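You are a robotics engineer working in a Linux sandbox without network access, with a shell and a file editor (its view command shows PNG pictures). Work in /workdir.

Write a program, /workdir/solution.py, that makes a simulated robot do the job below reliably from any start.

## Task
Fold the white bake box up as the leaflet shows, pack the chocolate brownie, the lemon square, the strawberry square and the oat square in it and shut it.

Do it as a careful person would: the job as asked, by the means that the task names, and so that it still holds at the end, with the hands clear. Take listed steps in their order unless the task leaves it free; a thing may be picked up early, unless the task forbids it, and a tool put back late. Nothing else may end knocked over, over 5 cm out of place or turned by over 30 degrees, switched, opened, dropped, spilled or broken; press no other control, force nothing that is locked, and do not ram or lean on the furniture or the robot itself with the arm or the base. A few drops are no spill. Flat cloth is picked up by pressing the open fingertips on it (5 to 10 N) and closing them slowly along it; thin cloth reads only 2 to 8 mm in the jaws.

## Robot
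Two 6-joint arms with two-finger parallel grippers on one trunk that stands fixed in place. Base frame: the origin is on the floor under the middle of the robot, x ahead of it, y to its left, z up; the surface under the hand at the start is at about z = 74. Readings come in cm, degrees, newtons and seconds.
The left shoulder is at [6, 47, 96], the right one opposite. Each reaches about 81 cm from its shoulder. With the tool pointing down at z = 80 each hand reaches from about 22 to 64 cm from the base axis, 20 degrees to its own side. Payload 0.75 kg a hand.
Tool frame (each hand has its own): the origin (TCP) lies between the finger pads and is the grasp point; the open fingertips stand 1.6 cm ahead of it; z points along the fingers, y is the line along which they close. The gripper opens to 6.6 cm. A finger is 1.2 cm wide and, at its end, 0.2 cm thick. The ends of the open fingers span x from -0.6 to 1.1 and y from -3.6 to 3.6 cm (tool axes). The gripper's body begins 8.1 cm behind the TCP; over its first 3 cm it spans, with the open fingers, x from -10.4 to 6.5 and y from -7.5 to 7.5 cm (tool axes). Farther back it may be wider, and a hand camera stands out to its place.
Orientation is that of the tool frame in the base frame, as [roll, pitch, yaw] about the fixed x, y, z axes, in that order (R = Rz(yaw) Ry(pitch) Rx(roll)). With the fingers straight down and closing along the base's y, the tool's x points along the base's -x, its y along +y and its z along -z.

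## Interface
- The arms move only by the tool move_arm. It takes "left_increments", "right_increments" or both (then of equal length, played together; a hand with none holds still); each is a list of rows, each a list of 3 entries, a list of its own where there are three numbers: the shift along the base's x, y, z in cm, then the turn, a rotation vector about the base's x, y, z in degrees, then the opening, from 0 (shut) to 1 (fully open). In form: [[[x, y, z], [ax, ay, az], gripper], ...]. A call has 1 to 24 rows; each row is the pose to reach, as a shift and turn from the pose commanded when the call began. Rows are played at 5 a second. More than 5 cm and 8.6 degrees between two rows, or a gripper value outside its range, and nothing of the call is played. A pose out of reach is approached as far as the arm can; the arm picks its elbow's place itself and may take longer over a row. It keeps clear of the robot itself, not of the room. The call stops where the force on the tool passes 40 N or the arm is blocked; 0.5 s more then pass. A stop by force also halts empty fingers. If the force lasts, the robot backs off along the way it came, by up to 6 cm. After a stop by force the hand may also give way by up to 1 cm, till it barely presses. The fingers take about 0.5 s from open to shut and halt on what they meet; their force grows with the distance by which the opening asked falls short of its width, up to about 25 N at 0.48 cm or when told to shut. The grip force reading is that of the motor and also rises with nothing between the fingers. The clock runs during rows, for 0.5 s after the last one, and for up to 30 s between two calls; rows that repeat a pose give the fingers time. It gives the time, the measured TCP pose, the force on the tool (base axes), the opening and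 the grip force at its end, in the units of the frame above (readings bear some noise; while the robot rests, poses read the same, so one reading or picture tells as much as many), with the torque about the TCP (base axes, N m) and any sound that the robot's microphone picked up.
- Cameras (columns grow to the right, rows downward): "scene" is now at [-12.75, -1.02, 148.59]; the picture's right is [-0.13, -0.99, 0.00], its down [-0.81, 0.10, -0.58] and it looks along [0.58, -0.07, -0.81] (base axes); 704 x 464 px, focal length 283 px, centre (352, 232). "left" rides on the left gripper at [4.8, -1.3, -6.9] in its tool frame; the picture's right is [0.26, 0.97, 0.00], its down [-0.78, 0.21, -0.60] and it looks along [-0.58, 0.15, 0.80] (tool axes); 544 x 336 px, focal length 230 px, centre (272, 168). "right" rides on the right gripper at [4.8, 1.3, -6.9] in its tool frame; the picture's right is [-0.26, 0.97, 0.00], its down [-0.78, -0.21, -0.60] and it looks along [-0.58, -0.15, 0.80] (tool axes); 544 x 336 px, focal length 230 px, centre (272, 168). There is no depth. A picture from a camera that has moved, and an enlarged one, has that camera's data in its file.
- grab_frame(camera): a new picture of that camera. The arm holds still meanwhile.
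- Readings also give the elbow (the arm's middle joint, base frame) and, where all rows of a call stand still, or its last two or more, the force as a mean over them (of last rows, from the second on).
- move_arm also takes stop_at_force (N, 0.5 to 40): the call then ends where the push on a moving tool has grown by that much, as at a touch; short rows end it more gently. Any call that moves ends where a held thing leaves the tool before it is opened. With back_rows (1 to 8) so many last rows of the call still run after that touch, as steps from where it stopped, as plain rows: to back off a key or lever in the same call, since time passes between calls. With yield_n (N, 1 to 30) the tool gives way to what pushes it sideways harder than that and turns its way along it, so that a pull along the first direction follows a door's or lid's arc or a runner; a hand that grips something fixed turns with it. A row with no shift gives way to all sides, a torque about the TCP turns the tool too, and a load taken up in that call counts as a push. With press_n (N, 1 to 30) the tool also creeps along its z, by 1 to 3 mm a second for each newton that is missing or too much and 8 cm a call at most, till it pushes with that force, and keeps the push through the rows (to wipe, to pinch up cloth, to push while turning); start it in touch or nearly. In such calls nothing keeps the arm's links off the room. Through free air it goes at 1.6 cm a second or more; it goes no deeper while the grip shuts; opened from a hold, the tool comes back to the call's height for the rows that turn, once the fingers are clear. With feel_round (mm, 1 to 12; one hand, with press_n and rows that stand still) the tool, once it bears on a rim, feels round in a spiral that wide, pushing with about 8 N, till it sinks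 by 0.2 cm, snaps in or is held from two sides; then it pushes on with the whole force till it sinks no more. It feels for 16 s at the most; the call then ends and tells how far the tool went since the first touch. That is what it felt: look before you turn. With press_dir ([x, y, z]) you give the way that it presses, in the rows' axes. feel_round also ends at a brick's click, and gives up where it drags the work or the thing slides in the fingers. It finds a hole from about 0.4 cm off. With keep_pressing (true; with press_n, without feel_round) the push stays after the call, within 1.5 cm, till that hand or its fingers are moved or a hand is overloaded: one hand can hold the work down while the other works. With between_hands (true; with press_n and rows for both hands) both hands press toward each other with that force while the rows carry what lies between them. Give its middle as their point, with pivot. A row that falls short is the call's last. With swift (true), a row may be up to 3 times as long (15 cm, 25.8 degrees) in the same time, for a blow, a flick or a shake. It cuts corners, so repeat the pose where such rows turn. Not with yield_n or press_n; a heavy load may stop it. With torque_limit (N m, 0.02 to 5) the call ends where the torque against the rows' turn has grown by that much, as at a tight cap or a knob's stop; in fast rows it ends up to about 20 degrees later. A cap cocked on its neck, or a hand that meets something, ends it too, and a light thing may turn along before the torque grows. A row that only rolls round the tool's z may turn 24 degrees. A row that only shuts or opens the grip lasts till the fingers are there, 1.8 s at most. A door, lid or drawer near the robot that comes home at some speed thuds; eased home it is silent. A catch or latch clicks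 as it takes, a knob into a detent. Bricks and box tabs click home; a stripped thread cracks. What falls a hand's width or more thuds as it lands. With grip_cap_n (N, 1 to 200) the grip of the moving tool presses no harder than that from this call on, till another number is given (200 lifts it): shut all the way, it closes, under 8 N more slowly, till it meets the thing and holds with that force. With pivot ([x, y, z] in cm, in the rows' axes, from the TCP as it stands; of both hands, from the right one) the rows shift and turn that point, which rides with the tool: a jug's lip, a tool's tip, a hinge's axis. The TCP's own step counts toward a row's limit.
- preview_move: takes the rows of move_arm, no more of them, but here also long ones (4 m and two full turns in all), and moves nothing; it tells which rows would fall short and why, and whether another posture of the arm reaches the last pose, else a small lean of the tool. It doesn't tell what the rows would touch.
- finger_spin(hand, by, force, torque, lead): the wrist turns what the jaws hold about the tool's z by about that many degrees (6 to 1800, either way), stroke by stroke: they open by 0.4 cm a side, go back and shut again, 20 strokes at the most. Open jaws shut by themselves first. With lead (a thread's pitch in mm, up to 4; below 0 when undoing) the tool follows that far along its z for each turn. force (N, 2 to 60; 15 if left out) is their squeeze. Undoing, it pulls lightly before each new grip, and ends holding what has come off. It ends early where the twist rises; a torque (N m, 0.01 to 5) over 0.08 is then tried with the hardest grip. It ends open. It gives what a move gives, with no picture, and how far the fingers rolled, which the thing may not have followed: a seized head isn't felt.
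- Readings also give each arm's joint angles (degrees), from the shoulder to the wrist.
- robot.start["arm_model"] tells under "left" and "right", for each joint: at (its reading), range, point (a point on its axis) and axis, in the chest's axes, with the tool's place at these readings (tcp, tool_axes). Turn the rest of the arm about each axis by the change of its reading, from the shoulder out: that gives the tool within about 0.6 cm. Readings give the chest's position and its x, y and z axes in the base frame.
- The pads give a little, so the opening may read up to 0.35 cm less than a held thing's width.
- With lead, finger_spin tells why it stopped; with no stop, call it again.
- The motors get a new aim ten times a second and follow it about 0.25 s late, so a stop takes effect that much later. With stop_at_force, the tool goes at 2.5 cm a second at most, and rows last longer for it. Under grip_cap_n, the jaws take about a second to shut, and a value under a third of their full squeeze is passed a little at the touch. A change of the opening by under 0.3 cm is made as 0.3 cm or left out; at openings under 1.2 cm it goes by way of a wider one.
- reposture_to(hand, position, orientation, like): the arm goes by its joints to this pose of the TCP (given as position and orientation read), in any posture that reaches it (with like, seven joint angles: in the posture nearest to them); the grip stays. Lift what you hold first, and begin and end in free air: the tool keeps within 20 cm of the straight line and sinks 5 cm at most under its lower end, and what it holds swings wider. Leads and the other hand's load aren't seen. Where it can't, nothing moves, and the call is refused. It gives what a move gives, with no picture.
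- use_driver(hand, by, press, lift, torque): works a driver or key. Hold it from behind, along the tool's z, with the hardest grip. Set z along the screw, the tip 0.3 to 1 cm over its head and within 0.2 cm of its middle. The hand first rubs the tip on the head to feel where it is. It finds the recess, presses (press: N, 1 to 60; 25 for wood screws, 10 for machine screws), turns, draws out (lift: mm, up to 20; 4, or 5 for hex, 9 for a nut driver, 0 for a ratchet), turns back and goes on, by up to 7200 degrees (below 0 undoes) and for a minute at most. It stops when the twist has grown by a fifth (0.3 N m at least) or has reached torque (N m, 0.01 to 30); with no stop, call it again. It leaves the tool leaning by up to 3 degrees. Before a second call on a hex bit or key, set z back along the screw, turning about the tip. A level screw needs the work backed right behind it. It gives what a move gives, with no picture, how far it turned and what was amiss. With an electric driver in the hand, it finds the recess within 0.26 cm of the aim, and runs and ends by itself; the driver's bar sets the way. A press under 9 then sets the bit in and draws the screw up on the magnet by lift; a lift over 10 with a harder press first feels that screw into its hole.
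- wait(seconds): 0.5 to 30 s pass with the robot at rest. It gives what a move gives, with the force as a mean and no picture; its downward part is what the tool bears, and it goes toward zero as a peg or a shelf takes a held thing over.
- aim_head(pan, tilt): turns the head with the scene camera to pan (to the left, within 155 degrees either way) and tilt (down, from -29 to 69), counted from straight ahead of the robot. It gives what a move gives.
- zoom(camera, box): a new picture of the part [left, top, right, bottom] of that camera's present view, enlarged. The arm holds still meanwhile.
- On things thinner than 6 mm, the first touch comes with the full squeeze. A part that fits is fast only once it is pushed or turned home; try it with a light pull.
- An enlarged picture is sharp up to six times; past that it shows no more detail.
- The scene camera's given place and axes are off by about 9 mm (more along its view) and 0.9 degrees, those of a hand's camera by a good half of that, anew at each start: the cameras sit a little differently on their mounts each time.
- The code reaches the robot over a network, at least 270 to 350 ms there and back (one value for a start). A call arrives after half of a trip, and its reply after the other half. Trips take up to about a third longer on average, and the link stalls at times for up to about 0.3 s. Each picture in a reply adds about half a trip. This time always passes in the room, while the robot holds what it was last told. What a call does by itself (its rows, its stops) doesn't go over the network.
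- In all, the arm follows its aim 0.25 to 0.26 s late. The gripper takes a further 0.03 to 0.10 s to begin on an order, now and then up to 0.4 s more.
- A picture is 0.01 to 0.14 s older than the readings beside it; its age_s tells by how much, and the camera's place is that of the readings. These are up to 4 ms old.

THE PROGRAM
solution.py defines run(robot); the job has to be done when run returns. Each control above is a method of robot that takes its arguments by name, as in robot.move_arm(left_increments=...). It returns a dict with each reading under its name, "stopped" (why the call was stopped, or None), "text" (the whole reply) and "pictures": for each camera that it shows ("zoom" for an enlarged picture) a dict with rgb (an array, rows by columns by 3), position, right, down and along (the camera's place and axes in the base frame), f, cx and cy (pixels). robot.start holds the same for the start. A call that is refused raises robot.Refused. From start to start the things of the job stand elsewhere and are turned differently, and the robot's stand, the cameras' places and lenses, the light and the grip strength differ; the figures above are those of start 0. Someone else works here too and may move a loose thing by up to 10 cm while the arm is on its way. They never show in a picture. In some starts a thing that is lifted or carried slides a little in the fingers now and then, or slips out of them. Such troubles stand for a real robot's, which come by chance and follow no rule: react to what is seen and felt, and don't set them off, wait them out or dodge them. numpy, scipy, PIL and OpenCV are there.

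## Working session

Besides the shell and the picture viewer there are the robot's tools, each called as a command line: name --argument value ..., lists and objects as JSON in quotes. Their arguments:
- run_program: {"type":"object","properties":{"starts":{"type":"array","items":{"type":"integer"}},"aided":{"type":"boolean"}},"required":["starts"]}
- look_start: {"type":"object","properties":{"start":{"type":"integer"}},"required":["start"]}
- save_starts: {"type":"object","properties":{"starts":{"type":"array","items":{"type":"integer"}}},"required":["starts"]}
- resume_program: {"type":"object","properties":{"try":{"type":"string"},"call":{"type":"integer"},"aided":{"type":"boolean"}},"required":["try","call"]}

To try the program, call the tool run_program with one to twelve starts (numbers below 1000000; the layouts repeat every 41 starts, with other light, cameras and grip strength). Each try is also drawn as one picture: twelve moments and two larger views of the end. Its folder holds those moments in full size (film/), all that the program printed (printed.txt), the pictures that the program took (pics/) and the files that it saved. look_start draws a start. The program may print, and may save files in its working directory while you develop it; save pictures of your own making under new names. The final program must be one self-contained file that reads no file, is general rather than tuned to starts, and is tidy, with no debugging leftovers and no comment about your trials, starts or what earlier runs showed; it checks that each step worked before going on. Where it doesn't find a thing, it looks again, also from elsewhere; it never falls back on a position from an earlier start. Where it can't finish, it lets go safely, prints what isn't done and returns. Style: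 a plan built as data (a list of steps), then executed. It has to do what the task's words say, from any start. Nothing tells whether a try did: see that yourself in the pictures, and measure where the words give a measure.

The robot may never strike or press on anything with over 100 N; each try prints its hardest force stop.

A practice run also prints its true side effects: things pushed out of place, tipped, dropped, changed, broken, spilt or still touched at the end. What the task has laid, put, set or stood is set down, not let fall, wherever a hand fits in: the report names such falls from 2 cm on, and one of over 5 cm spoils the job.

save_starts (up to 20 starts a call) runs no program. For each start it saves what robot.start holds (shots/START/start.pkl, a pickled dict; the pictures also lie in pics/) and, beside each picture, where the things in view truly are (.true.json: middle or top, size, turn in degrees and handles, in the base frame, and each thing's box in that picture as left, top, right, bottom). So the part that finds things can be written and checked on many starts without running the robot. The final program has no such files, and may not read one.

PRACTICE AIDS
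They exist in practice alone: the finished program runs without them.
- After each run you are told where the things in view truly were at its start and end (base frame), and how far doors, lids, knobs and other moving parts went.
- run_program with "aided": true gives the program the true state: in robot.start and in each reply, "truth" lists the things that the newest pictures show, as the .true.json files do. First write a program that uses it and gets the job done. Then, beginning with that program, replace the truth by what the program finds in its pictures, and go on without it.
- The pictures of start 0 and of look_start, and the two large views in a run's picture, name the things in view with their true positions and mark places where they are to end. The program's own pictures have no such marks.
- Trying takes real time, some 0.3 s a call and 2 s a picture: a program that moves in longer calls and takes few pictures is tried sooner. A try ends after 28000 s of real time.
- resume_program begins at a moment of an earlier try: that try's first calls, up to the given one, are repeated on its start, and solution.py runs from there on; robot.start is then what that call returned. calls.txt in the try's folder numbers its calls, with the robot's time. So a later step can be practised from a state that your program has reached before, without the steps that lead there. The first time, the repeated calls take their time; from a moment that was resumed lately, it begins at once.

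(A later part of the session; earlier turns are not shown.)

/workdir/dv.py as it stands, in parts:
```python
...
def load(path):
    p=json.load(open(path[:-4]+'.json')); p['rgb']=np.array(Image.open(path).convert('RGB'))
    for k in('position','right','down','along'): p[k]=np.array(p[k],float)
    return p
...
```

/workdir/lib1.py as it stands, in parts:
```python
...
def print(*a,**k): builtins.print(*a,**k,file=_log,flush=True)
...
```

```bash
cd /workdir && cat src/e_work.py src/dev.py
```

```text
# --------------------------------------------------------------------------
# The bench
# --------------------------------------------------------------------------

PLATFORM_FRONT, PLATFORM_TOP = 16.5, 83.3
REST = {hand: Pose(np.array([24.0, 58.0 * s, 101.0]), pointing_down(heading(90 + 32 * s)), FULL_GAP)
        for hand, s in SIDE.items()}


def posture(hand, pose):
    """The joint values for a pose, with the hand not flipped over."""
    q = inverse(hand, pose.tcp, pose.R, np.array([0, 0, 0, 0, 1.5, 0]))
    if q[4] < 0:
        q[3:] = (np.array([q[3] + np.pi, -q[4], q[5] + np.pi]) + np.pi) % (2 * np.pi) - np.pi
    return q


def slack(hand, pose):
    """How far (degrees) the arm stays from its joints' ends and from a straight wrist in a pose."""
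    q = posture(hand, pose)
    if np.linalg.norm(forward(hand, q)[0] - pose.tcp) > 0.05:
        return -30.0
    return np.degrees(min(*(q - JOINT_LOW), *(JOINT_HIGH - q), q[2] - 0.4, q[4] - 0.25, 2.0 - abs(q[3])))


class Bench:
    def __init__(self, robot):
        self.rig = Rig(robot)
        self.sight, self.arms = self.rig.sight, self.rig.arms
        self.overview = None

    # ---- the box's frame

    def axes(self):
        return about_z(np.radians(self.sight.place[2]))

    def at(self, x, y, z=0.0):
        return np.array([*self.sight.place[:2], TABLE]) + self.axes() @ [x, y, z]

    def way(self, x, y):
        return self.axes() @ [x, y, 0.0]

    def on(self, name, point, folds={}):
        """A point of a panel (given on the flat blank) and the panel's axes, as it stands or with other folds."""
        angles = [folds.get(other, self.sight.fold(other)) for other in PANELS]
        R, t = (part[NUMBER[name]] for part in panel_frames(angles))
        return self.at(*(R @ point + t)), self.axes() @ R

    def corners(self):
        return np.array([self.at(*(R @ [*corner, 0] + t)) for panel, R, t in
                         zip(PANELS.values(), *panel_frames(self.sight.folds)) for corner in panel.hull])

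    def clearance(self, hand, pose, but=()):
        """How far the gripper's body stays from the box in a pose, leaving some panels aside."""
        balls = hand_spheres(hand, pose.opening)
        middles, gaps = (balls[:, :3] @ pose.R.T + pose.tcp - self.at(0, 0)) @ self.axes(), []
        for (name, panel), R, t in zip(PANELS.items(), *panel_frames(self.sight.folds)):
            if not set(lineage(name)) & set(but):
                local = (middles - t) @ R
                gaps.append(np.hypot(np.maximum(panel.beyond(local), 0), local[:, 2]) - balls[:, 3])
        return np.min(gaps) - CARD / 2

    # ---- moving

    def move(self, hand, *poses, **options):
        self.rig.move({hand: poses}, **options)

    def home_in(self, hand, within=0.2):
        """Bring a hand that bears little or no load closer to where it was sent."""
        arm = self.arms[hand]
        for _ in range(3):
            if np.linalg.norm(arm.now().tcp - arm.wanted.tcp) > within:
                arm.make_up()
                self.move(hand, arm.wanted)

    def travel(self, hand, goal, height=None):
        """Go up, over by the joints and down to a pose."""
        arm, height = self.arms[hand], height or self.corners()[:, 2].max() - TABLE + 3
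        start, arm.extra = arm.wanted.but(push=np.zeros(3)), np.zeros(6)
        top = max(TABLE + height, min(start.tip[2], goal.tip[2]))
        start, over = (pose.shifted(UP * max(0.0, top - pose.tip[2])) for pose in (start, goal))
        if arm.adrift:
            self.move(hand, start)
            self.rig.settle(hand)
        a, b = inverse(hand, start.tcp, start.R, arm.q_wanted), posture(hand, over)
        path = []
        for share in np.linspace(0, 1, int(np.degrees(abs(b - a).max()) / 6) + 2):
            tcp, R = forward(hand, a + (b - a) * share)
            tip = tcp + R @ fingertip(0, 0)
            tip[2] = max(tip[2], min(top, start.tip[2], over.tip[2]))
            path.append(Pose(tip, R, goal.gap if share > 0.3 else start.gap))
        self.move(hand, *path, goal, step=4.5, spin=8.0, hold=2, free=True)

    # ---- looking

    def look(self, hand=None):
        shot = self.rig.shot(hand) if hand else self.rig.close_up(self.overview, self.corners())
        self.last_shot = shot
        return self.sight.see(shot)

    def find_box(self):
        self.rig.take(self.rig.robot.aim_head(pan=0, tilt=52))
        for hand in SIDE:
            self.travel(hand, REST[hand], 24)
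        self.overview = self.rig.shot()
        self.sight.search(self.overview)
        if not self.look():
            raise Trouble("the box was not found")

    def viewpoints(self, hand, count):
        """Varied poses from which a hand's camera sees much of the blank's outline."""
        lens = Shot(self.rig.robot.start["pictures"][hand], hand, {h: Arm(h, self.sight, self.rig.robot.start) for h in SIDE})
        edges = np.array([self.at(*point) for point in EDGE_POINT])
        random, poses = np.random.default_rng(1), []
        for _ in range(4000):
            R = leaning(heading(random.uniform(0, 360)), random.uniform(0, 35)) @ pointing_down(heading(random.uniform(0, 360)))
            pose = Pose(np.array([random.uniform(24, 48), random.uniform(-25, 55), TABLE + random.uniform(7, 17)]), R)
            seen = ((edges - pose.tcp) @ R - lens.p) @ lens.R
            uv = lens.pixels(seen)
            shown = (uv > 10).all(1) & (uv < [534, 115]).all(1) & (seen[:, 2] < 40)
            if shown.sum() < 110 or slack(hand, pose) < 6:
                continue
            balls = arm_spheres(hand, posture(hand, pose), FULL_GAP)
            if (balls[:, 0] + balls[:, 3]).max() < 54 and (balls[:21, 0] - balls[:21, 3]).min() > PLATFORM_FRONT + 2:
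                poses.append(pose)
        joints = np.array([posture(hand, pose) for pose in poses]) * [3, 2, 2, 1.5, 1.5, 1]
        chosen = [0]
        while len(chosen) < min(count, len(poses)):
            chosen.append(np.argmax(np.linalg.norm(joints[:, None] - joints[chosen], axis=2).min(1)))
        return [poses[k] for k in sorted(chosen, key=lambda k: joints[k, 5])]

    def calibrate(self):
        """Learn the arms' and cameras' errors from views of the flat blank."""
        shots, fresh = [self.last_shot], Sight()
        fresh.expect_place(self.sight.place, 2.0)
        for hand in SIDE:
            for pose in self.viewpoints(hand, 10):
                self.travel(hand, pose, 12)
                if self.look(hand):
                    shots.append(self.last_shot)
            self.travel(hand, REST[hand], 24)
        self.sight.x, self.sight.P, _ = fresh.refine(shots, self.sight.x)

    # ---- sliding the box

    def slide(self, hand, goal, spot, force=18):
        """Press both fingertips on a spot of the box and take it to a place (x, y, yaw).

        The box only turns with the fingers while it slides, so a short way is made longer by a detour.
        """
        start = self.sight.place
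        spare = max(0.0, abs(goal[2] - start[2]) / 1.5 - np.linalg.norm((goal - start)[:2])) / 2
        places = [start, (start + goal) / 2 + [0, spare, 0], goal]

        def pose_at(place):
            box = about_z(np.radians(place[2]))
            return Pose(np.array([*place[:2], TABLE]) + box @ [*spot, CARD], pointing_down(-box[:, 0]))

        poses = [pose_at(place) for place in places]
        self.travel(hand, poses[0].shifted(UP * 3))
        self.move(hand, poses[0].shifted(UP * 0.3), poses[0].but(push=-force * UP), step=1.2)
        path = []
        for a, b in zip(poses, poses[1:]):
            push = force * (0.45 * unit(b.tip - a.tip) - UP)
            path += [a.but(push=push), b.but(push=push)]
        self.move(hand, *path, poses[-1].but(push=-force * UP), step=1.5, spin=3, hold=2)
        state(self, 'slid', hand)
        self.move(hand, poses[-1].shifted(UP * 0.5), poses[-1].shifted(UP * 8))
        self.sight.expect_place(goal, 1.0)

import pickle, builtins, os
np.set_printoptions(precision=2,suppress=True,linewidth=170)
_log=open('log.txt','w')
def log(*a,**k): builtins.print(*a,**k,file=_log,flush=True)
class Spy:
    def __init__(s,robot,n=0): s.r=robot; s.n=n; s.start=robot.start; s.Refused=robot.Refused; s.truth={}; s.note(robot.start)
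    def note(s,r):
        for t in r.get('truth',[]): s.truth[t['name'].replace('white bake box','').strip() or 'box']=t
    def __getattr__(s,k):
        def f(**a):
            r=getattr(s.r,k)(**a); s.n+=k!='preview_move'; s.note(r)
            ex=[l for l in r['text'].split('\n') if not l.startswith(('time','left_','right_','chest','head','left joints','right joints'))]
            ex=[l for l in ex if not l.startswith('stops so far')]
            if ex and k not in('grab_frame','zoom'): log('  !!',s.n,' '.join(ex)[:200])
            return r
        return f
AB=lambda k:''.join(w[0] for w in k.split()) if k!='lid' else k
def tangles(B): return {k:t['now'] for k,t in B.rig.robot.truth.items() if 'now' in t}
def state(B,tag='',h=None):
    T=B.rig.robot.truth; b=T.get('box'); s=''
    if h:
        a=B.arms[h]; n=a.now(a.wanted.side); RB=B.axes()
        f=lambda v,p:','.join('%.*f'%(p,x) for x in v); s='tip %s e %s w%.2f g%.0f F%s'%(f((n.tip-B.at(0,0))@RB,1),f((n.tcp-a.wanted.tcp)@RB,1),a.width,a.grip,f(np.array(B.rig.reply[h+'_ft_force'])@RB,0))
    if b: s+=' box %s%s'%(','.join('%.1f'%x for x in np.r_[b['centre'][:2],b['yaw']]-B.sight.place),' z%.1f t%d'%(b['centre'][2],b['tilt']) if b['tilt'] or b['centre'][2]>74.25 else '')
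    now={AB(k):round(v) for k,v in tangles(B).items()}; old=getattr(B,'_old',{}); B._old=now
    log(B.rig.robot.n,tag,s,' '.join('%s=%d'%(k,v) for k,v in now.items() if v!=old.get(k,0)))
def cheat(B,place=False):
    if MOCK: return
    for k,v in tangles(B).items(): B.sight.expect_fold(k,v,.3)
def save(B,name):
    r=B.rig.robot; B.rig.robot=None; rep=B.rig.reply; B.rig.reply={k:v for k,v in rep.items() if k!='pictures'}
    D=dict(B={k:v for k,v in vars(B).items() if k not in('rig','sight','arms','overview','last_shot') and not callable(v)},sight=vars(B.sight),arms={h:{k:(vars(v) if k=='wanted' else v) for k,v in vars(a).items() if k!='sight'} for h,a in B.arms.items()},overview=vars(B.overview),n=r.n,truth=r.truth)
    pickle.dump(D,open(name+'.pkl','wb')); B.rig.robot=r; log('SAVED',name,'call',r.n)
def jt(B,h):
    a=B.arms[h]; tcp,R,ax,pt=chain(h,a.q_read); r=B.rig.reply
    return -(np.cross(ax,(tcp-pt)/100)@r[h+'_ft_force']+ax@r[h+'_torque'])
def restore(B,path):
    D=pickle.load(open('/workdir/runs/'+path+'.pkl','rb')); vars(B).update(D['B']); vars(B.sight).update(D['sight'])
    for h,a in D['arms'].items(): 
        if a['trim'].shape[0]==3: t=a['trim']; a['trim']=np.array([t[2]-t[0],t[2]+t[0]])/2; a['direction']=a['direction']*1.
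        a.pop('side_force',0); a.setdefault('extra',np.zeros(6)); vars(B.arms[h]).update(a); B.arms[h].wanted=Pose(**a['wanted'])
    B.overview=Shot.__new__(Shot); vars(B.overview).update(D['overview']); B.rig.robot.n=D['n']; B.rig.robot.truth={**D['truth'],**B.rig.robot.truth}
def observe(B,tip,toward,lean=35,h='right'):
    R=leaning(-toward,lean)@pointing_down(np.cross(UP,toward)*1.0)
    if (R[:,0]@toward)>0: R=leaning(-toward,lean)@pointing_down(-np.cross(UP,toward))
    B.travel(h,Pose(np.array(tip,float),R),14)
def peek(B,name,target,size=5,h='right'):
    L=vars(Spy).get('L') or {}; Spy.L=L
    if h and h not in L: L[h]=B.rig.shot(h)
    lens=L[h] if h else B.overview
    if h: lens.arms={k:(a.q_read,a.width) for k,a in B.arms.items()}
    R,p=B.sight.camera(lens); s=(target-p)@R; uv=lens.pixels(s); W,H=lens.grey.shape[::-1]; hw=min(W/2,size*lens.f/s[2]); half=np.array([hw,hw*H/W]); uv=np.clip(uv,half,[W,H]-half)
    im=B.rig.robot.zoom(camera=h or 'scene',box=[*(uv-half),*(uv+half)])['pictures']['zoom']['rgb'].copy()
    cv2.putText(im,name,(4,22),0,.8,(0,255,0),2); B._pk=getattr(B,'_pk',0)+1; cv2.imwrite('pk%02d.png'%B._pk,im[...,::-1])
def keep(B,tag,h=None):
    shot=B.rig.shot(h) if h else B.rig.close_up(B.overview,B.corners())
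    os.makedirs('keep',exist_ok=True)
    pickle.dump(dict(shot={k:v for k,v in vars(shot).items() if k not in('grey','blocked')},x=B.sight.x,P=B.sight.P,truth=B.rig.robot.truth),open('keep/%03d_%s_%s.pkl'%(B.rig.robot.n,tag,h),'wb'))
def sync(B,s=.7): cheat(B); B.sight.expect_place(B.sight.place,s)
def run(robot):
    B=Bench(Spy(robot))
    try: main(B)
    except Exception:
        import traceback; log(' | '.join(l.strip()[-90:] for l in traceback.format_exc().split('\n') if 'File' in l or not l.startswith(' '))[-500:])
        if os.getcwd()=='/tmp/mock': raise
        state(B,'crash')
JR=[]
_play=Rig.play
def _p(s,arms,rows,o):
    try: _play(s,arms,rows,o)
    finally:
        for a in arms:
            tcp,R,ax,pt=chain(a.hand,a.q_read); r=s.reply; h=a.hand
            JR.append(dict(n=s.robot.n,h=h,q=a.q_read,qc=inverse(h,*a.command,a.q_read),t=-(np.cross(ax,(tcp-pt)/100)@r[h+'_ft_force']+ax@r[h+'_torque']),d=a.direction,push=a.wanted.push,g=gravity_torques(h,a.q),trim=a.trim.copy()))
        pickle.dump(JR,open('jr.pkl','wb'))
Rig.play=_p
MOCK=os.getcwd()=='/tmp/mock'
def _check(B,h):
    if MOCK: return
    shot=B.rig.shot(h); os.makedirs('keep',exist_ok=True)
    pickle.dump(dict(shot={k:v for k,v in vars(shot).items() if k not in('grey','blocked')},x=B.sight.x.copy(),P=B.sight.P.copy(),truth=dict(B.rig.robot.truth)),open('keep/%03d_%s.pkl'%(B.rig.robot.n,h),'wb'))
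    cheat(B); b=B.rig.robot.truth.get('box')
    if b and hasattr(B,'gauge'): B.sight.expect_place(np.r_[b['centre'][:2],b['yaw']]+B.gauge,.15)
    else: B.sight.expect_place(B.sight.place,.6)
    ok=B.sight.see(shot)
    if not ok: log('  look failed',shot.found)
Bench.check=_check
def gauge(B):
    b=B.rig.robot.truth.get('box'); B.gauge=(B.sight.place-np.r_[b['centre'][:2],b['yaw']])*[1,1,0] if b else np.zeros(3)

def crease(B,h,name,ep,edge,target,tries=7,goal=None):
    for k in range(tries):
        stroke(B,h,name,ep,np.array([*edge,0.]),goal or (target+7)/.59,-3)
        B.check(h); a=lever_for(B,name,ep,np.array([*edge,0.])).start; state(B,' rest %.0f'%a)
        if os.getcwd()=='/tmp/mock': break
        if a>target-4: break
    else: raise Trouble('crease '+name)
```

```bash
cd /workdir && cat src/f_fold.py roll.py exp.py mk.sh last.sh
```

```text
# --------------------------------------------------------------------------
# Folding
# --------------------------------------------------------------------------

def best_closing(hand, along, poses_for):
    """Of the two ways round that the fingers can close along a line, the one that suits the arm."""
    return max((along, -along), key=lambda c: min(slack(hand, pose) for pose in poses_for(c)))


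def sine(degrees):
    return np.sin(np.radians(degrees))


def cosine(degrees):
    return np.cos(np.radians(degrees))


@dataclass
class Lever:
    """One finger stands on the box a little inside a crease; the other bears on the panel beyond it.

    While the hand rolls over the standing finger, the panel's edge clings to the other one's pad.
    Once the panel stands steeply enough to the pad, it slides, and closing the fingers folds it on.
    """
    middle: np.ndarray    # of the crease
    out: np.ndarray
    length: float
    start: float
    inset: float
    side: int = 1         # which finger stands
    SLIDES = 55

    def clinging(self, roll):
        rise = sine(self.start) + self.inset / self.length * sine(roll)
        return max(self.start, roll + np.degrees(np.arcsin(min(sine(self.SLIDES + 1), rise))))

    def farthest(self, roll):
        if self.clinging(roll) - roll < self.SLIDES:
            return self.clinging(roll)
        return roll + np.degrees(np.arccos(max(-1.0, (0.45 - self.inset * cosine(roll)) / self.length)))

    def width(self, roll, angle):
        """The opening that holds the panel at an angle."""
        if angle - roll < 90:
            return self.inset * cosine(roll) + self.length * cosine(angle - roll) + CARD / 2 * sine(angle - roll)
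        return (self.inset * sine(angle) + CARD / 2) / sine(angle - roll)

    def pose(self, roll, angle=None, press=0.0):
        """The hand at a roll, open or holding the panel at an angle."""
        tip = self.middle - self.out * self.inset + UP * (CARD / 2 + 0.2 * sine(max(roll, 0)))
        pose = Pose(tip, leaning(-self.out, roll) @ pointing_down(-self.side * self.out), side=self.side, push=-press * UP)
        if angle is None:
            return pose
        width = min(FULL_GAP, self.width(roll, angle))
        return pose.but(width=width, gap=width - 1.3 * (angle - roll < self.SLIDES))


def lever_for(bench, crease, edge_panel, edge, side=1):
    panel = PANELS[crease]
    middle, out = bench.at(*panel.crease[:2], CARD / 2), bench.way(*panel.out[:2])
    chord = bench.on(edge_panel, edge)[0] - middle
    reach, rise = chord @ out, chord[2]
    inset = min(4.6, FULL_GAP - 0.45 - max(reach, 0) - 0.04 * rise)
    return Lever(middle, out, np.hypot(reach, rise), bearing([reach, rise]), inset, side)


def widest_roll(bench, hand, lever, crease, goal):
    """How far the hand can roll before the arm runs out of reach or the gripper meets the box."""
    for roll in range(42, 20, -2):
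        poses = [lever.pose(0), lever.pose(roll / 2), lever.pose(roll, min(goal, lever.farthest(roll)))]
        if min(slack(hand, pose) for pose in poses) > 3 and bench.clearance(hand, poses[-1], [crease]) > 0.3:
            break
    return roll


def stroke(bench, hand, crease, edge_panel, edge, goal, tilt=-3.0):
    """Lever a panel toward an angle."""
    arm = bench.arms[hand]
    lever = max((lever_for(bench, crease, edge_panel, edge, side) for side in (-1, 1)),
                key=lambda option: min(slack(hand, option.pose(roll)) for roll in (0, 15, 30)))
    bench.travel(hand, lever.pose(0).shifted(UP * 7))
    bench.check(hand)
    lever = lever_for(bench, crease, edge_panel, edge, lever.side)
    roll, first = widest_roll(bench, hand, lever, crease, goal), min(0.0, 0.15 * lever.start + tilt)
    wanted = np.interp(lever.start, [10, 45], [26, 19])
    stand = lever.pose(first)
    bench.move(hand, stand.shifted(UP * 1.5), stand.shifted(UP * 0.8), step=2, hold=2)
    bench.home_in(hand, 0.25)
    bench.move(hand, stand.shifted(UP * 0.1), lever.pose(first, press=wanted + 3), step=0.9, hold=2)
    miss = (arm.now(lever.side).tip - stand.tip) * [1, 1, 0]
    lever.inset -= miss @ lever.out
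    lever.middle += miss - lever.out * (miss @ lever.out)

    def press():
        return np.clip(-arm.wanted.push[2] + 0.7 * (wanted - arm.force[2]), wanted - 6, wanted + 14)

    with suppress(Trouble):
        bench.move(hand, lever.pose(first, lever.start, press()), jaw=0.4, hold=4, grip_cap_n=13)
        for reached in np.linspace(3, roll, 6):
            angle = min(goal, lever.clinging(reached))
            bench.move(hand, lever.pose(reached, angle, press()), spin=2, jaw=0.3, hold=0, grip_cap_n=9)
            if lever.start < 12 and arm.width < lever.width(reached, angle) - 1.1:
                break
        state(bench, f'{AB(crease)} {lever.start:.0f} r{reached:.0f} {angle:.0f} w{lever.width(reached, angle):.2f}', hand)
        last = min(goal, lever.farthest(reached))
        while angle + 1 < last and arm.width < lever.width(reached, angle) + 0.35:
            angle = min(angle + 20, last)
            bench.move(hand, lever.pose(reached, angle, press()), jaw=0.35, hold=2, grip_cap_n=14)
            state(bench, f' to {angle:.0f} w{lever.width(reached, angle):.2f}', hand)
    with suppress(Trouble):
        reached = np.degrees(np.arcsin(arm.now().R[:, 2] @ lever.out))
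        eased = lever.pose(reached, press=9).but(gap=arm.width + 0.3)
        bench.move(hand, eased, eased, lever.pose(0.7 * reached, press=9), lever.pose(2, press=6), jaw=0.45, hold=0)
    bench.move(hand, lever.pose(2).shifted(UP * 0.8), lever.pose(0).shifted(UP * 7))


def hands_apart(poses):
    """The gap between the two arms in these poses."""
    a, b = (arm_spheres(hand, posture(hand, pose), pose.opening) for hand, pose in poses.items())
    return (np.linalg.norm(a[:, None, :3] - b[:, :3], axis=2) - a[:, None, 3] - b[:, 3]).min()


def holding_pose(bench, spot, others):
    """How the right hand best presses both fingertips on a flat spot while the left goes through some poses."""
    def merit(pose):
        return min(slack("right", pose) / 3, bench.clearance("right", pose), 4,
                   *(hands_apart({"right": pose, "left": other}) for other in others))

    poses = []
    for lean in (15, 25, 35, 42):
        for toward in map(heading, range(-150, -49, 15)):
            for s in (-1, 1):
                R = leaning(toward, lean) @ pointing_down(s * np.cross(UP, toward))
                poses.append(Pose(spot + UP * (CARD + 0.6 * sine(lean)), R))
    best = max(poses, key=merit)
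    log('holder', merit(best), best.R[:, 2], best.R[:, 0])
    return best


def hold_down(bench, pose, force=22):
    bench.travel("right", pose.shifted(UP * 4))
    bench.move("right", pose.shifted(UP * 0.3), pose.but(push=-force * UP), step=1.2, hold=2)


def let_go(bench):
    pose = bench.arms["right"].wanted.but(push=np.zeros(3))
    bench.move("right", pose.shifted(UP * 0.6), pose.shifted(UP * 6), step=2)
    bench.travel("right", REST["right"])


def flank(R, direction, height):
    """How far a finger stands out from its pad's middle in a direction, at a height over its tip."""
    x, y, _ = abs(direction @ R)
    return x * (0.6 + 0.25 * height) + y * (0.2 + 0.38 * height)


def sweep_poses(bench, name, R, angles):
    """The shut fingers, upright, as they push a panel that hangs on a flat one through these angles."""
    panel, poses = PANELS[name], []
    middle, out = bench.at(*panel.crease[:2], CARD / 2), bench.way(*panel.out[:2])
    for angle in angles:
        top = panel.length * sine(angle)
        z = top - 1.1 * sine(max(90, angle))
        at_face = (z * cosine(angle) + CARD / 2) / sine(angle) + flank(R, out, 0)
        at_edge = panel.length * cosine(angle) + CARD / 2 * sine(angle) + flank(R, out, top - z)
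        poses.append(Pose(middle + out * max(at_face, at_edge) + UP * z, R, 0.0))
    return poses


def sweep(bench, name, R, goal, force):
    start, out = bench.sight.fold(name), bench.way(*PANELS[name].out[:2])
    poses = sweep_poses(bench, name, R, [start, *np.linspace(start + 15, goal, 11)])
    low = min(1.4, poses[0].tip[2] - TABLE - 0.7) * (start < 65)
    before = poses[0].shifted(out * (0.8 + 0.38 * low) - UP * low)
    bench.travel("left", before.shifted(UP * 3))
    bench.move("left", before, hold=2)
    bench.home_in("left", 0.3)
    bench.move("left", *poses[1:6], hold=0)
    bench.move("left", *poses[6:], poses[-1].but(push=-force * (out * sine(goal) - UP * cosine(goal))), hold=3)
    back = sweep_poses(bench, name, R, np.linspace(goal, 70, 7))
    bench.move("left", *back, back[-1].shifted(out * 0.5 + UP * 4))


def touching(bench, name, spot, folds, R, side):
    """A finger (or both, shut: side 0) as it bears on a panel's outer face, its tip over a spot of the panel."""
    point, axes = bench.on(name, [*spot, 0], folds)
    local = finger_edges(side) @ R.T @ axes
    over = PANELS[name].beyond(local + [*spot, 0]) <= 0
    return Pose(point - axes[:, 2] * (local[over, 2].max() + CARD / 2), R, FULL_GAP * abs(side), side)


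def ear_poses(bench, name, angles, pinch):
    """A finger takes an ear round its crease.

    At first that is the outer finger, low down, where it hardly bends the side wall. To pinch, it is the
    inner one, and the outer one backs the side wall up.
    """
    panel = PANELS[name]
    sign, wall = int(np.sign(panel.crease[0])), min(bench.sight.fold(panel.parent), 84)
    inward, poses = bench.way(-sign, 0), []
    for angle in angles:
        radius = np.interp(angle, [0, 90], [3.8, 3.2 if pinch else 2.4])
        spot = (sign * (10.4 if pinch else 9.4), panel.crease[1] + panel.out[1] * radius)
        folds = {name: angle, panel.parent: wall}
        pose = touching(bench, name, spot, folds, pointing_down(sign * inward), sign if pinch else -sign)
        if pinch:
            behind = bench.on(panel.parent, [sign * 13, panel.crease[1], -CARD / 2], folds)[0]
            pose.gap = min(FULL_GAP, (pose.tip - behind) @ inward + np.interp(angle, [70, 95, 115], [1.5, 0.6, 0]))
        poses.append(pose)
    return poses


def fold_ear(bench, name, goal):
    start = bench.sight.fold(name)
    pinch = start > 35
    goal = goal if pinch else 105
    poses = ear_poses(bench, name, np.linspace(start, goal, 11), pinch)
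    before = poses[0].shifted(-1.3 * bench.on(name, PANELS[name].crease)[1][:, 2] * [1, 1, 0])
    bench.travel("left", before.shifted(UP * 5))
    bench.move("left", before, step=1.5, hold=2)
    bench.home_in("left", 0.3)
    bench.move("left", *poses[:6], jaw=0.6, hold=0, grip_cap_n=15)
    bench.move("left", *poses[6:], jaw=0.6, hold=2, grip_cap_n=15)
    back = ear_poses(bench, name, np.linspace(goal, 0.59 * goal - 22, 5), pinch)
    bench.move("left", *back, back[-1].shifted(UP * 5), jaw=0.8)


def pinch(bench, name, inset, gap):
    """Close the upright fingers on a wall, with the inner one standing on the floor."""
    levers = [replace(lever_for(bench, name, name, PANELS[name].crease, side), inset=inset) for side in (-1, 1)]
    lever = max(levers, key=lambda option: slack("left", option.pose(0)))
    stand = lever.pose(0, press=12)
    bench.travel("left", lever.pose(0).shifted(UP * 9))
    bench.move("left", lever.pose(0).shifted(UP * 0.8), hold=2)
    bench.home_in("left")
    bench.move("left", stand, step=1.5)
    bench.move("left", stand.but(gap=gap), jaw=0.4, hold=3, grip_cap_n=9)
    state(bench, ' pinch', 'left'); peek(bench,'pinch',bench.at(0,-8,6),8,None)
    bench.move("left", stand, lever.pose(0).shifted(UP * 0.8), lever.pose(0).shifted(UP * 9), jaw=0.6)
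def roll(B):
    h='left'; arm=B.arms[h]
    inward=B.way(0,1)
    side=max((-1,1),key=lambda s:slack(h,Pose(B.at(0,-7,3),pointing_down(s*inward),side=s))); R=pointing_down(side*inward)
    B.travel(h,Pose(B.at(0,-11,12),R,side=side)); B.check(h)
    fw,wt=B.sight.fold('front wall'),B.sight.fold('wall top'); tot=fw+wt+B.sight.fold('inner wall')
    def P(fw,wt,tot,sl=0.,extra=None,f=3,r=3.6):
        folds={'front wall':fw,'wall top':wt,'inner wall':tot-fw-wt}
        pose=touching(B,'inner wall',(0,-14.25-r),folds,leaning(inward,np.interp(tot,[150,185],[20,0]))@R,side)
        corner=B.on('wall top',np.array([0,-14.25,-CARD/2]),{'front wall':fw,'wall top':0})[0]
        return pose.but(gap=FULL_GAP if extra is None else (pose.tip-corner)@inward+extra,push=f*(.5*inward-UP)).shifted(inward*sl)
    p=P(fw,wt,tot,f=0)
    B.move(h,p.shifted(UP*.8),hold=2); B.home_in(h); state(B,'start',h)
    B.move(h,p,P(50,7,130,.6,f=1),step=.5); state(B,'130',h)
    B.move(h,P(60,7,148,1.0,f=2),step=.5); state(B,'148',h)
    B.move(h,P(74,8,165,1.4,2.),step=.5,grip_cap_n=8); state(B,'165',h)
    B.move(h,P(88,9,183,1.8,1.2),step=.5); state(B,'183',h)
    B.move(h,P(90,10,194,2.2,.7),step=.5,jaw=.3); state(B,'194',h)
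    B.move(h,P(90,10,206,2.6,.2),step=.5,jaw=.3); state(B,'206',h)
    B.move(h,P(90,10,222,3.5,0),step=.5,jaw=.3); state(B,'222',h)
    B.move(h,P(90,15,240,4.7,0),step=.5,jaw=.3); state(B,'240',h); save(B,'r240')
    B.move(h,P(90,30,255,5.4,-.1,r=3.9),jaw=.3,step=.5,hold=2,grip_cap_n=25); state(B,'255',h)
    last=P(90,55,270,5.8,0,f=0,r=3.9).but(gap=0,width=1.0)
    B.move(h,last,hold=4); state(B,'squeezed',h)
    B.move(h,last.shifted(-UP*.5).but(push=-15*UP),hold=3); state(B,'pressed',h)
    B.move(h,last.but(gap=2.6,width=None,side=0,tip=last.tip-inward*.5),hold=2); state(B,'open',h)
    save(B,'rolled')
def roll(B):
    h='left'; arm=B.arms[h]
    inward=B.way(0,1)
    side=max((-1,1),key=lambda s:slack(h,Pose(B.at(0,-7,3),pointing_down(s*inward),side=s))); R=pointing_down(side*inward)
    B.travel(h,Pose(B.at(0,-11,12),R,side=side)); B.check(h)
    fw,wt=B.sight.fold('front wall'),B.sight.fold('wall top'); tot=fw+wt+B.sight.fold('inner wall')
    def P(fw,wt,tot,sl=0.,extra=None,f=3,r=3.6):
        folds={'front wall':fw,'wall top':wt,'inner wall':tot-fw-wt}
        pose=touching(B,'inner wall',(0,-14.25-r),folds,leaning(inward,np.interp(tot,[150,185],[20,0]))@R,side)
        corner=B.on('wall top',np.array([0,-14.25,-CARD/2]),{'front wall':fw,'wall top':0})[0]
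        return pose.but(gap=FULL_GAP if extra is None else (pose.tip-corner)@inward+extra,push=f*(.5*inward-UP)).shifted(inward*sl)
    p=P(fw,wt,tot,f=0)
    B.move(h,p.shifted(UP*.8),hold=2); B.home_in(h); state(B,'start',h)
    B.move(h,p,P(50,7,130,.6,f=1),step=.5); state(B,'130',h)
    B.move(h,P(60,7,148,1.0,f=2),step=.5); state(B,'148',h)
    B.move(h,P(74,8,165,1.4,2.),step=.5,grip_cap_n=8); state(B,'165',h)
    B.move(h,P(88,9,183,1.8,1.2),step=.5); state(B,'183',h)
    B.move(h,P(90,10,194,2.2,.7),step=.5,jaw=.3); state(B,'194',h)
    B.move(h,P(90,10,206,2.6,.2),step=.5,jaw=.3); state(B,'206',h)
    B.move(h,P(90,10,222,3.5,0),step=.5,jaw=.3); state(B,'222',h)
    B.move(h,P(90,15,240,4.7,0),step=.5,jaw=.3); state(B,'240',h); save(B,'r240')
    B.move(h,P(90,30,255,5.4,-.1,r=3.9),jaw=.3,step=.5,hold=2,grip_cap_n=25); state(B,'255',h)
    last=P(90,55,270,5.8,0,f=0,r=3.9).but(gap=0,width=1.0)
    B.move(h,last,hold=4); state(B,'squeezed',h)
    B.move(h,last.shifted(-UP*.5).but(push=-15*UP),hold=3); state(B,'pressed',h)
    B.move(h,last.but(gap=2.6,width=None,side=0,tip=last.tip-inward*.5),hold=2); state(B,'open',h)
    save(B,'rolled')
def main(B):
    restore(B,'060_start4/front'); h='left'
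    for inset,gap in ((2.0,2.7),(1.6,2.2),(1.2,1.7)):
        pinch(B,'front wall',inset,gap); B.check(h); state(B,'back')
        if B.sight.fold('inner wall')<68: break
    save(B,'back')
    roll(B)
#!/bin/bash
cd /workdir; cat src/[a-z]_*.py src/dev.py ${1:-exp.py} > solution.py; python3 -m py_compile solution.py
#!/bin/bash
d=$(ls -dt /workdir/runs/* | head -1); echo $d; cat $d/log.txt; tail -5 $d/printed.txt
```

```bash
cd /workdir && cat > /tmp/lay.py <<'E'
import json,glob,numpy as np,cv2
ims=[]
for s in range(20):
    f=glob.glob(f'shots/{s}/pics/*scene*.true.json')[0]
    T=json.load(open(f)); T=T if isinstance(T,list) else T.get('things',T)
    if s==0: print([ (t['name'],list(t.keys())) for t in T if 'box ' not in t['name']])
    im=np.full((330,420,3),255,np.uint8)
    P=lambda p:(int(210-3*p[1]),int(300-3*p[0]))
    for t in T:
        if 'size' in t and 'yaw' in t and ('box ' not in t['name']):
            c=np.array(t.get('centre',t.get('top')))[:2]; a=np.radians(t['yaw']); R=np.array([[np.cos(a),-np.sin(a)],[np.sin(a),np.cos(a)]])
            sz=np.array(t['size'][:2])/2
            pts=np.array([P(c+R@(sz*k)) for k in ((1,1),(1,-1),(-1,-1),(-1,1))])
            cv2.polylines(im,[pts],True,(0,0,200) if 'box' in t['name'] else (0,0,0),1)
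    cv2.circle(im,P((6,-47)),int(59.5*3),(0,180,0),1); cv2.circle(im,P((6,-47)),72*3,(150,220,150),1); cv2.circle(im,P((6,47)),int(59.5*3),(200,0,0),1)
    cv2.line(im,P((16.5,-70)),P((16.5,70)),(100,100,100)); cv2.line(im,P((0,0)),P((100,0)),(200,200,200)); cv2.line(im,P((35,-70)),P((35,70)),(200,200,200))
    cv2.putText(im,str(s),(5,60),0,.8,(0,0,0),2); ims.append(im[40:270,40:390])
cv2.imwrite('/tmp/m.png',np.vstack([np.hstack(ims[i:i+5]) for i in range(0,20,5)]))
E
python3 /tmp/lay.py
```

```text
[('white bake box', ['name', 'centre', 'size', 'yaw', 'tilt', 'foot_top_z', 'box']), ('chocolate brownie', ['name', 'centre', 'size', 'yaw', 'tilt', 'foot_top_z', 'box']), ('lemon square', ['name', 'centre', 'size', 'yaw', 'tilt', 'foot_top_z', 'box']), ('strawberry square', ['name', 'centre', 'size', 'yaw', 'tilt', 'foot_top_z', 'box']), ('oat square', ['name', 'centre', 'size', 'yaw', 'tilt', 'foot_top_z', 'box']), ('slate board', ['name', 'centre', 'size', 'yaw', 'tilt', 'foot_top_z', 'box'])]
```

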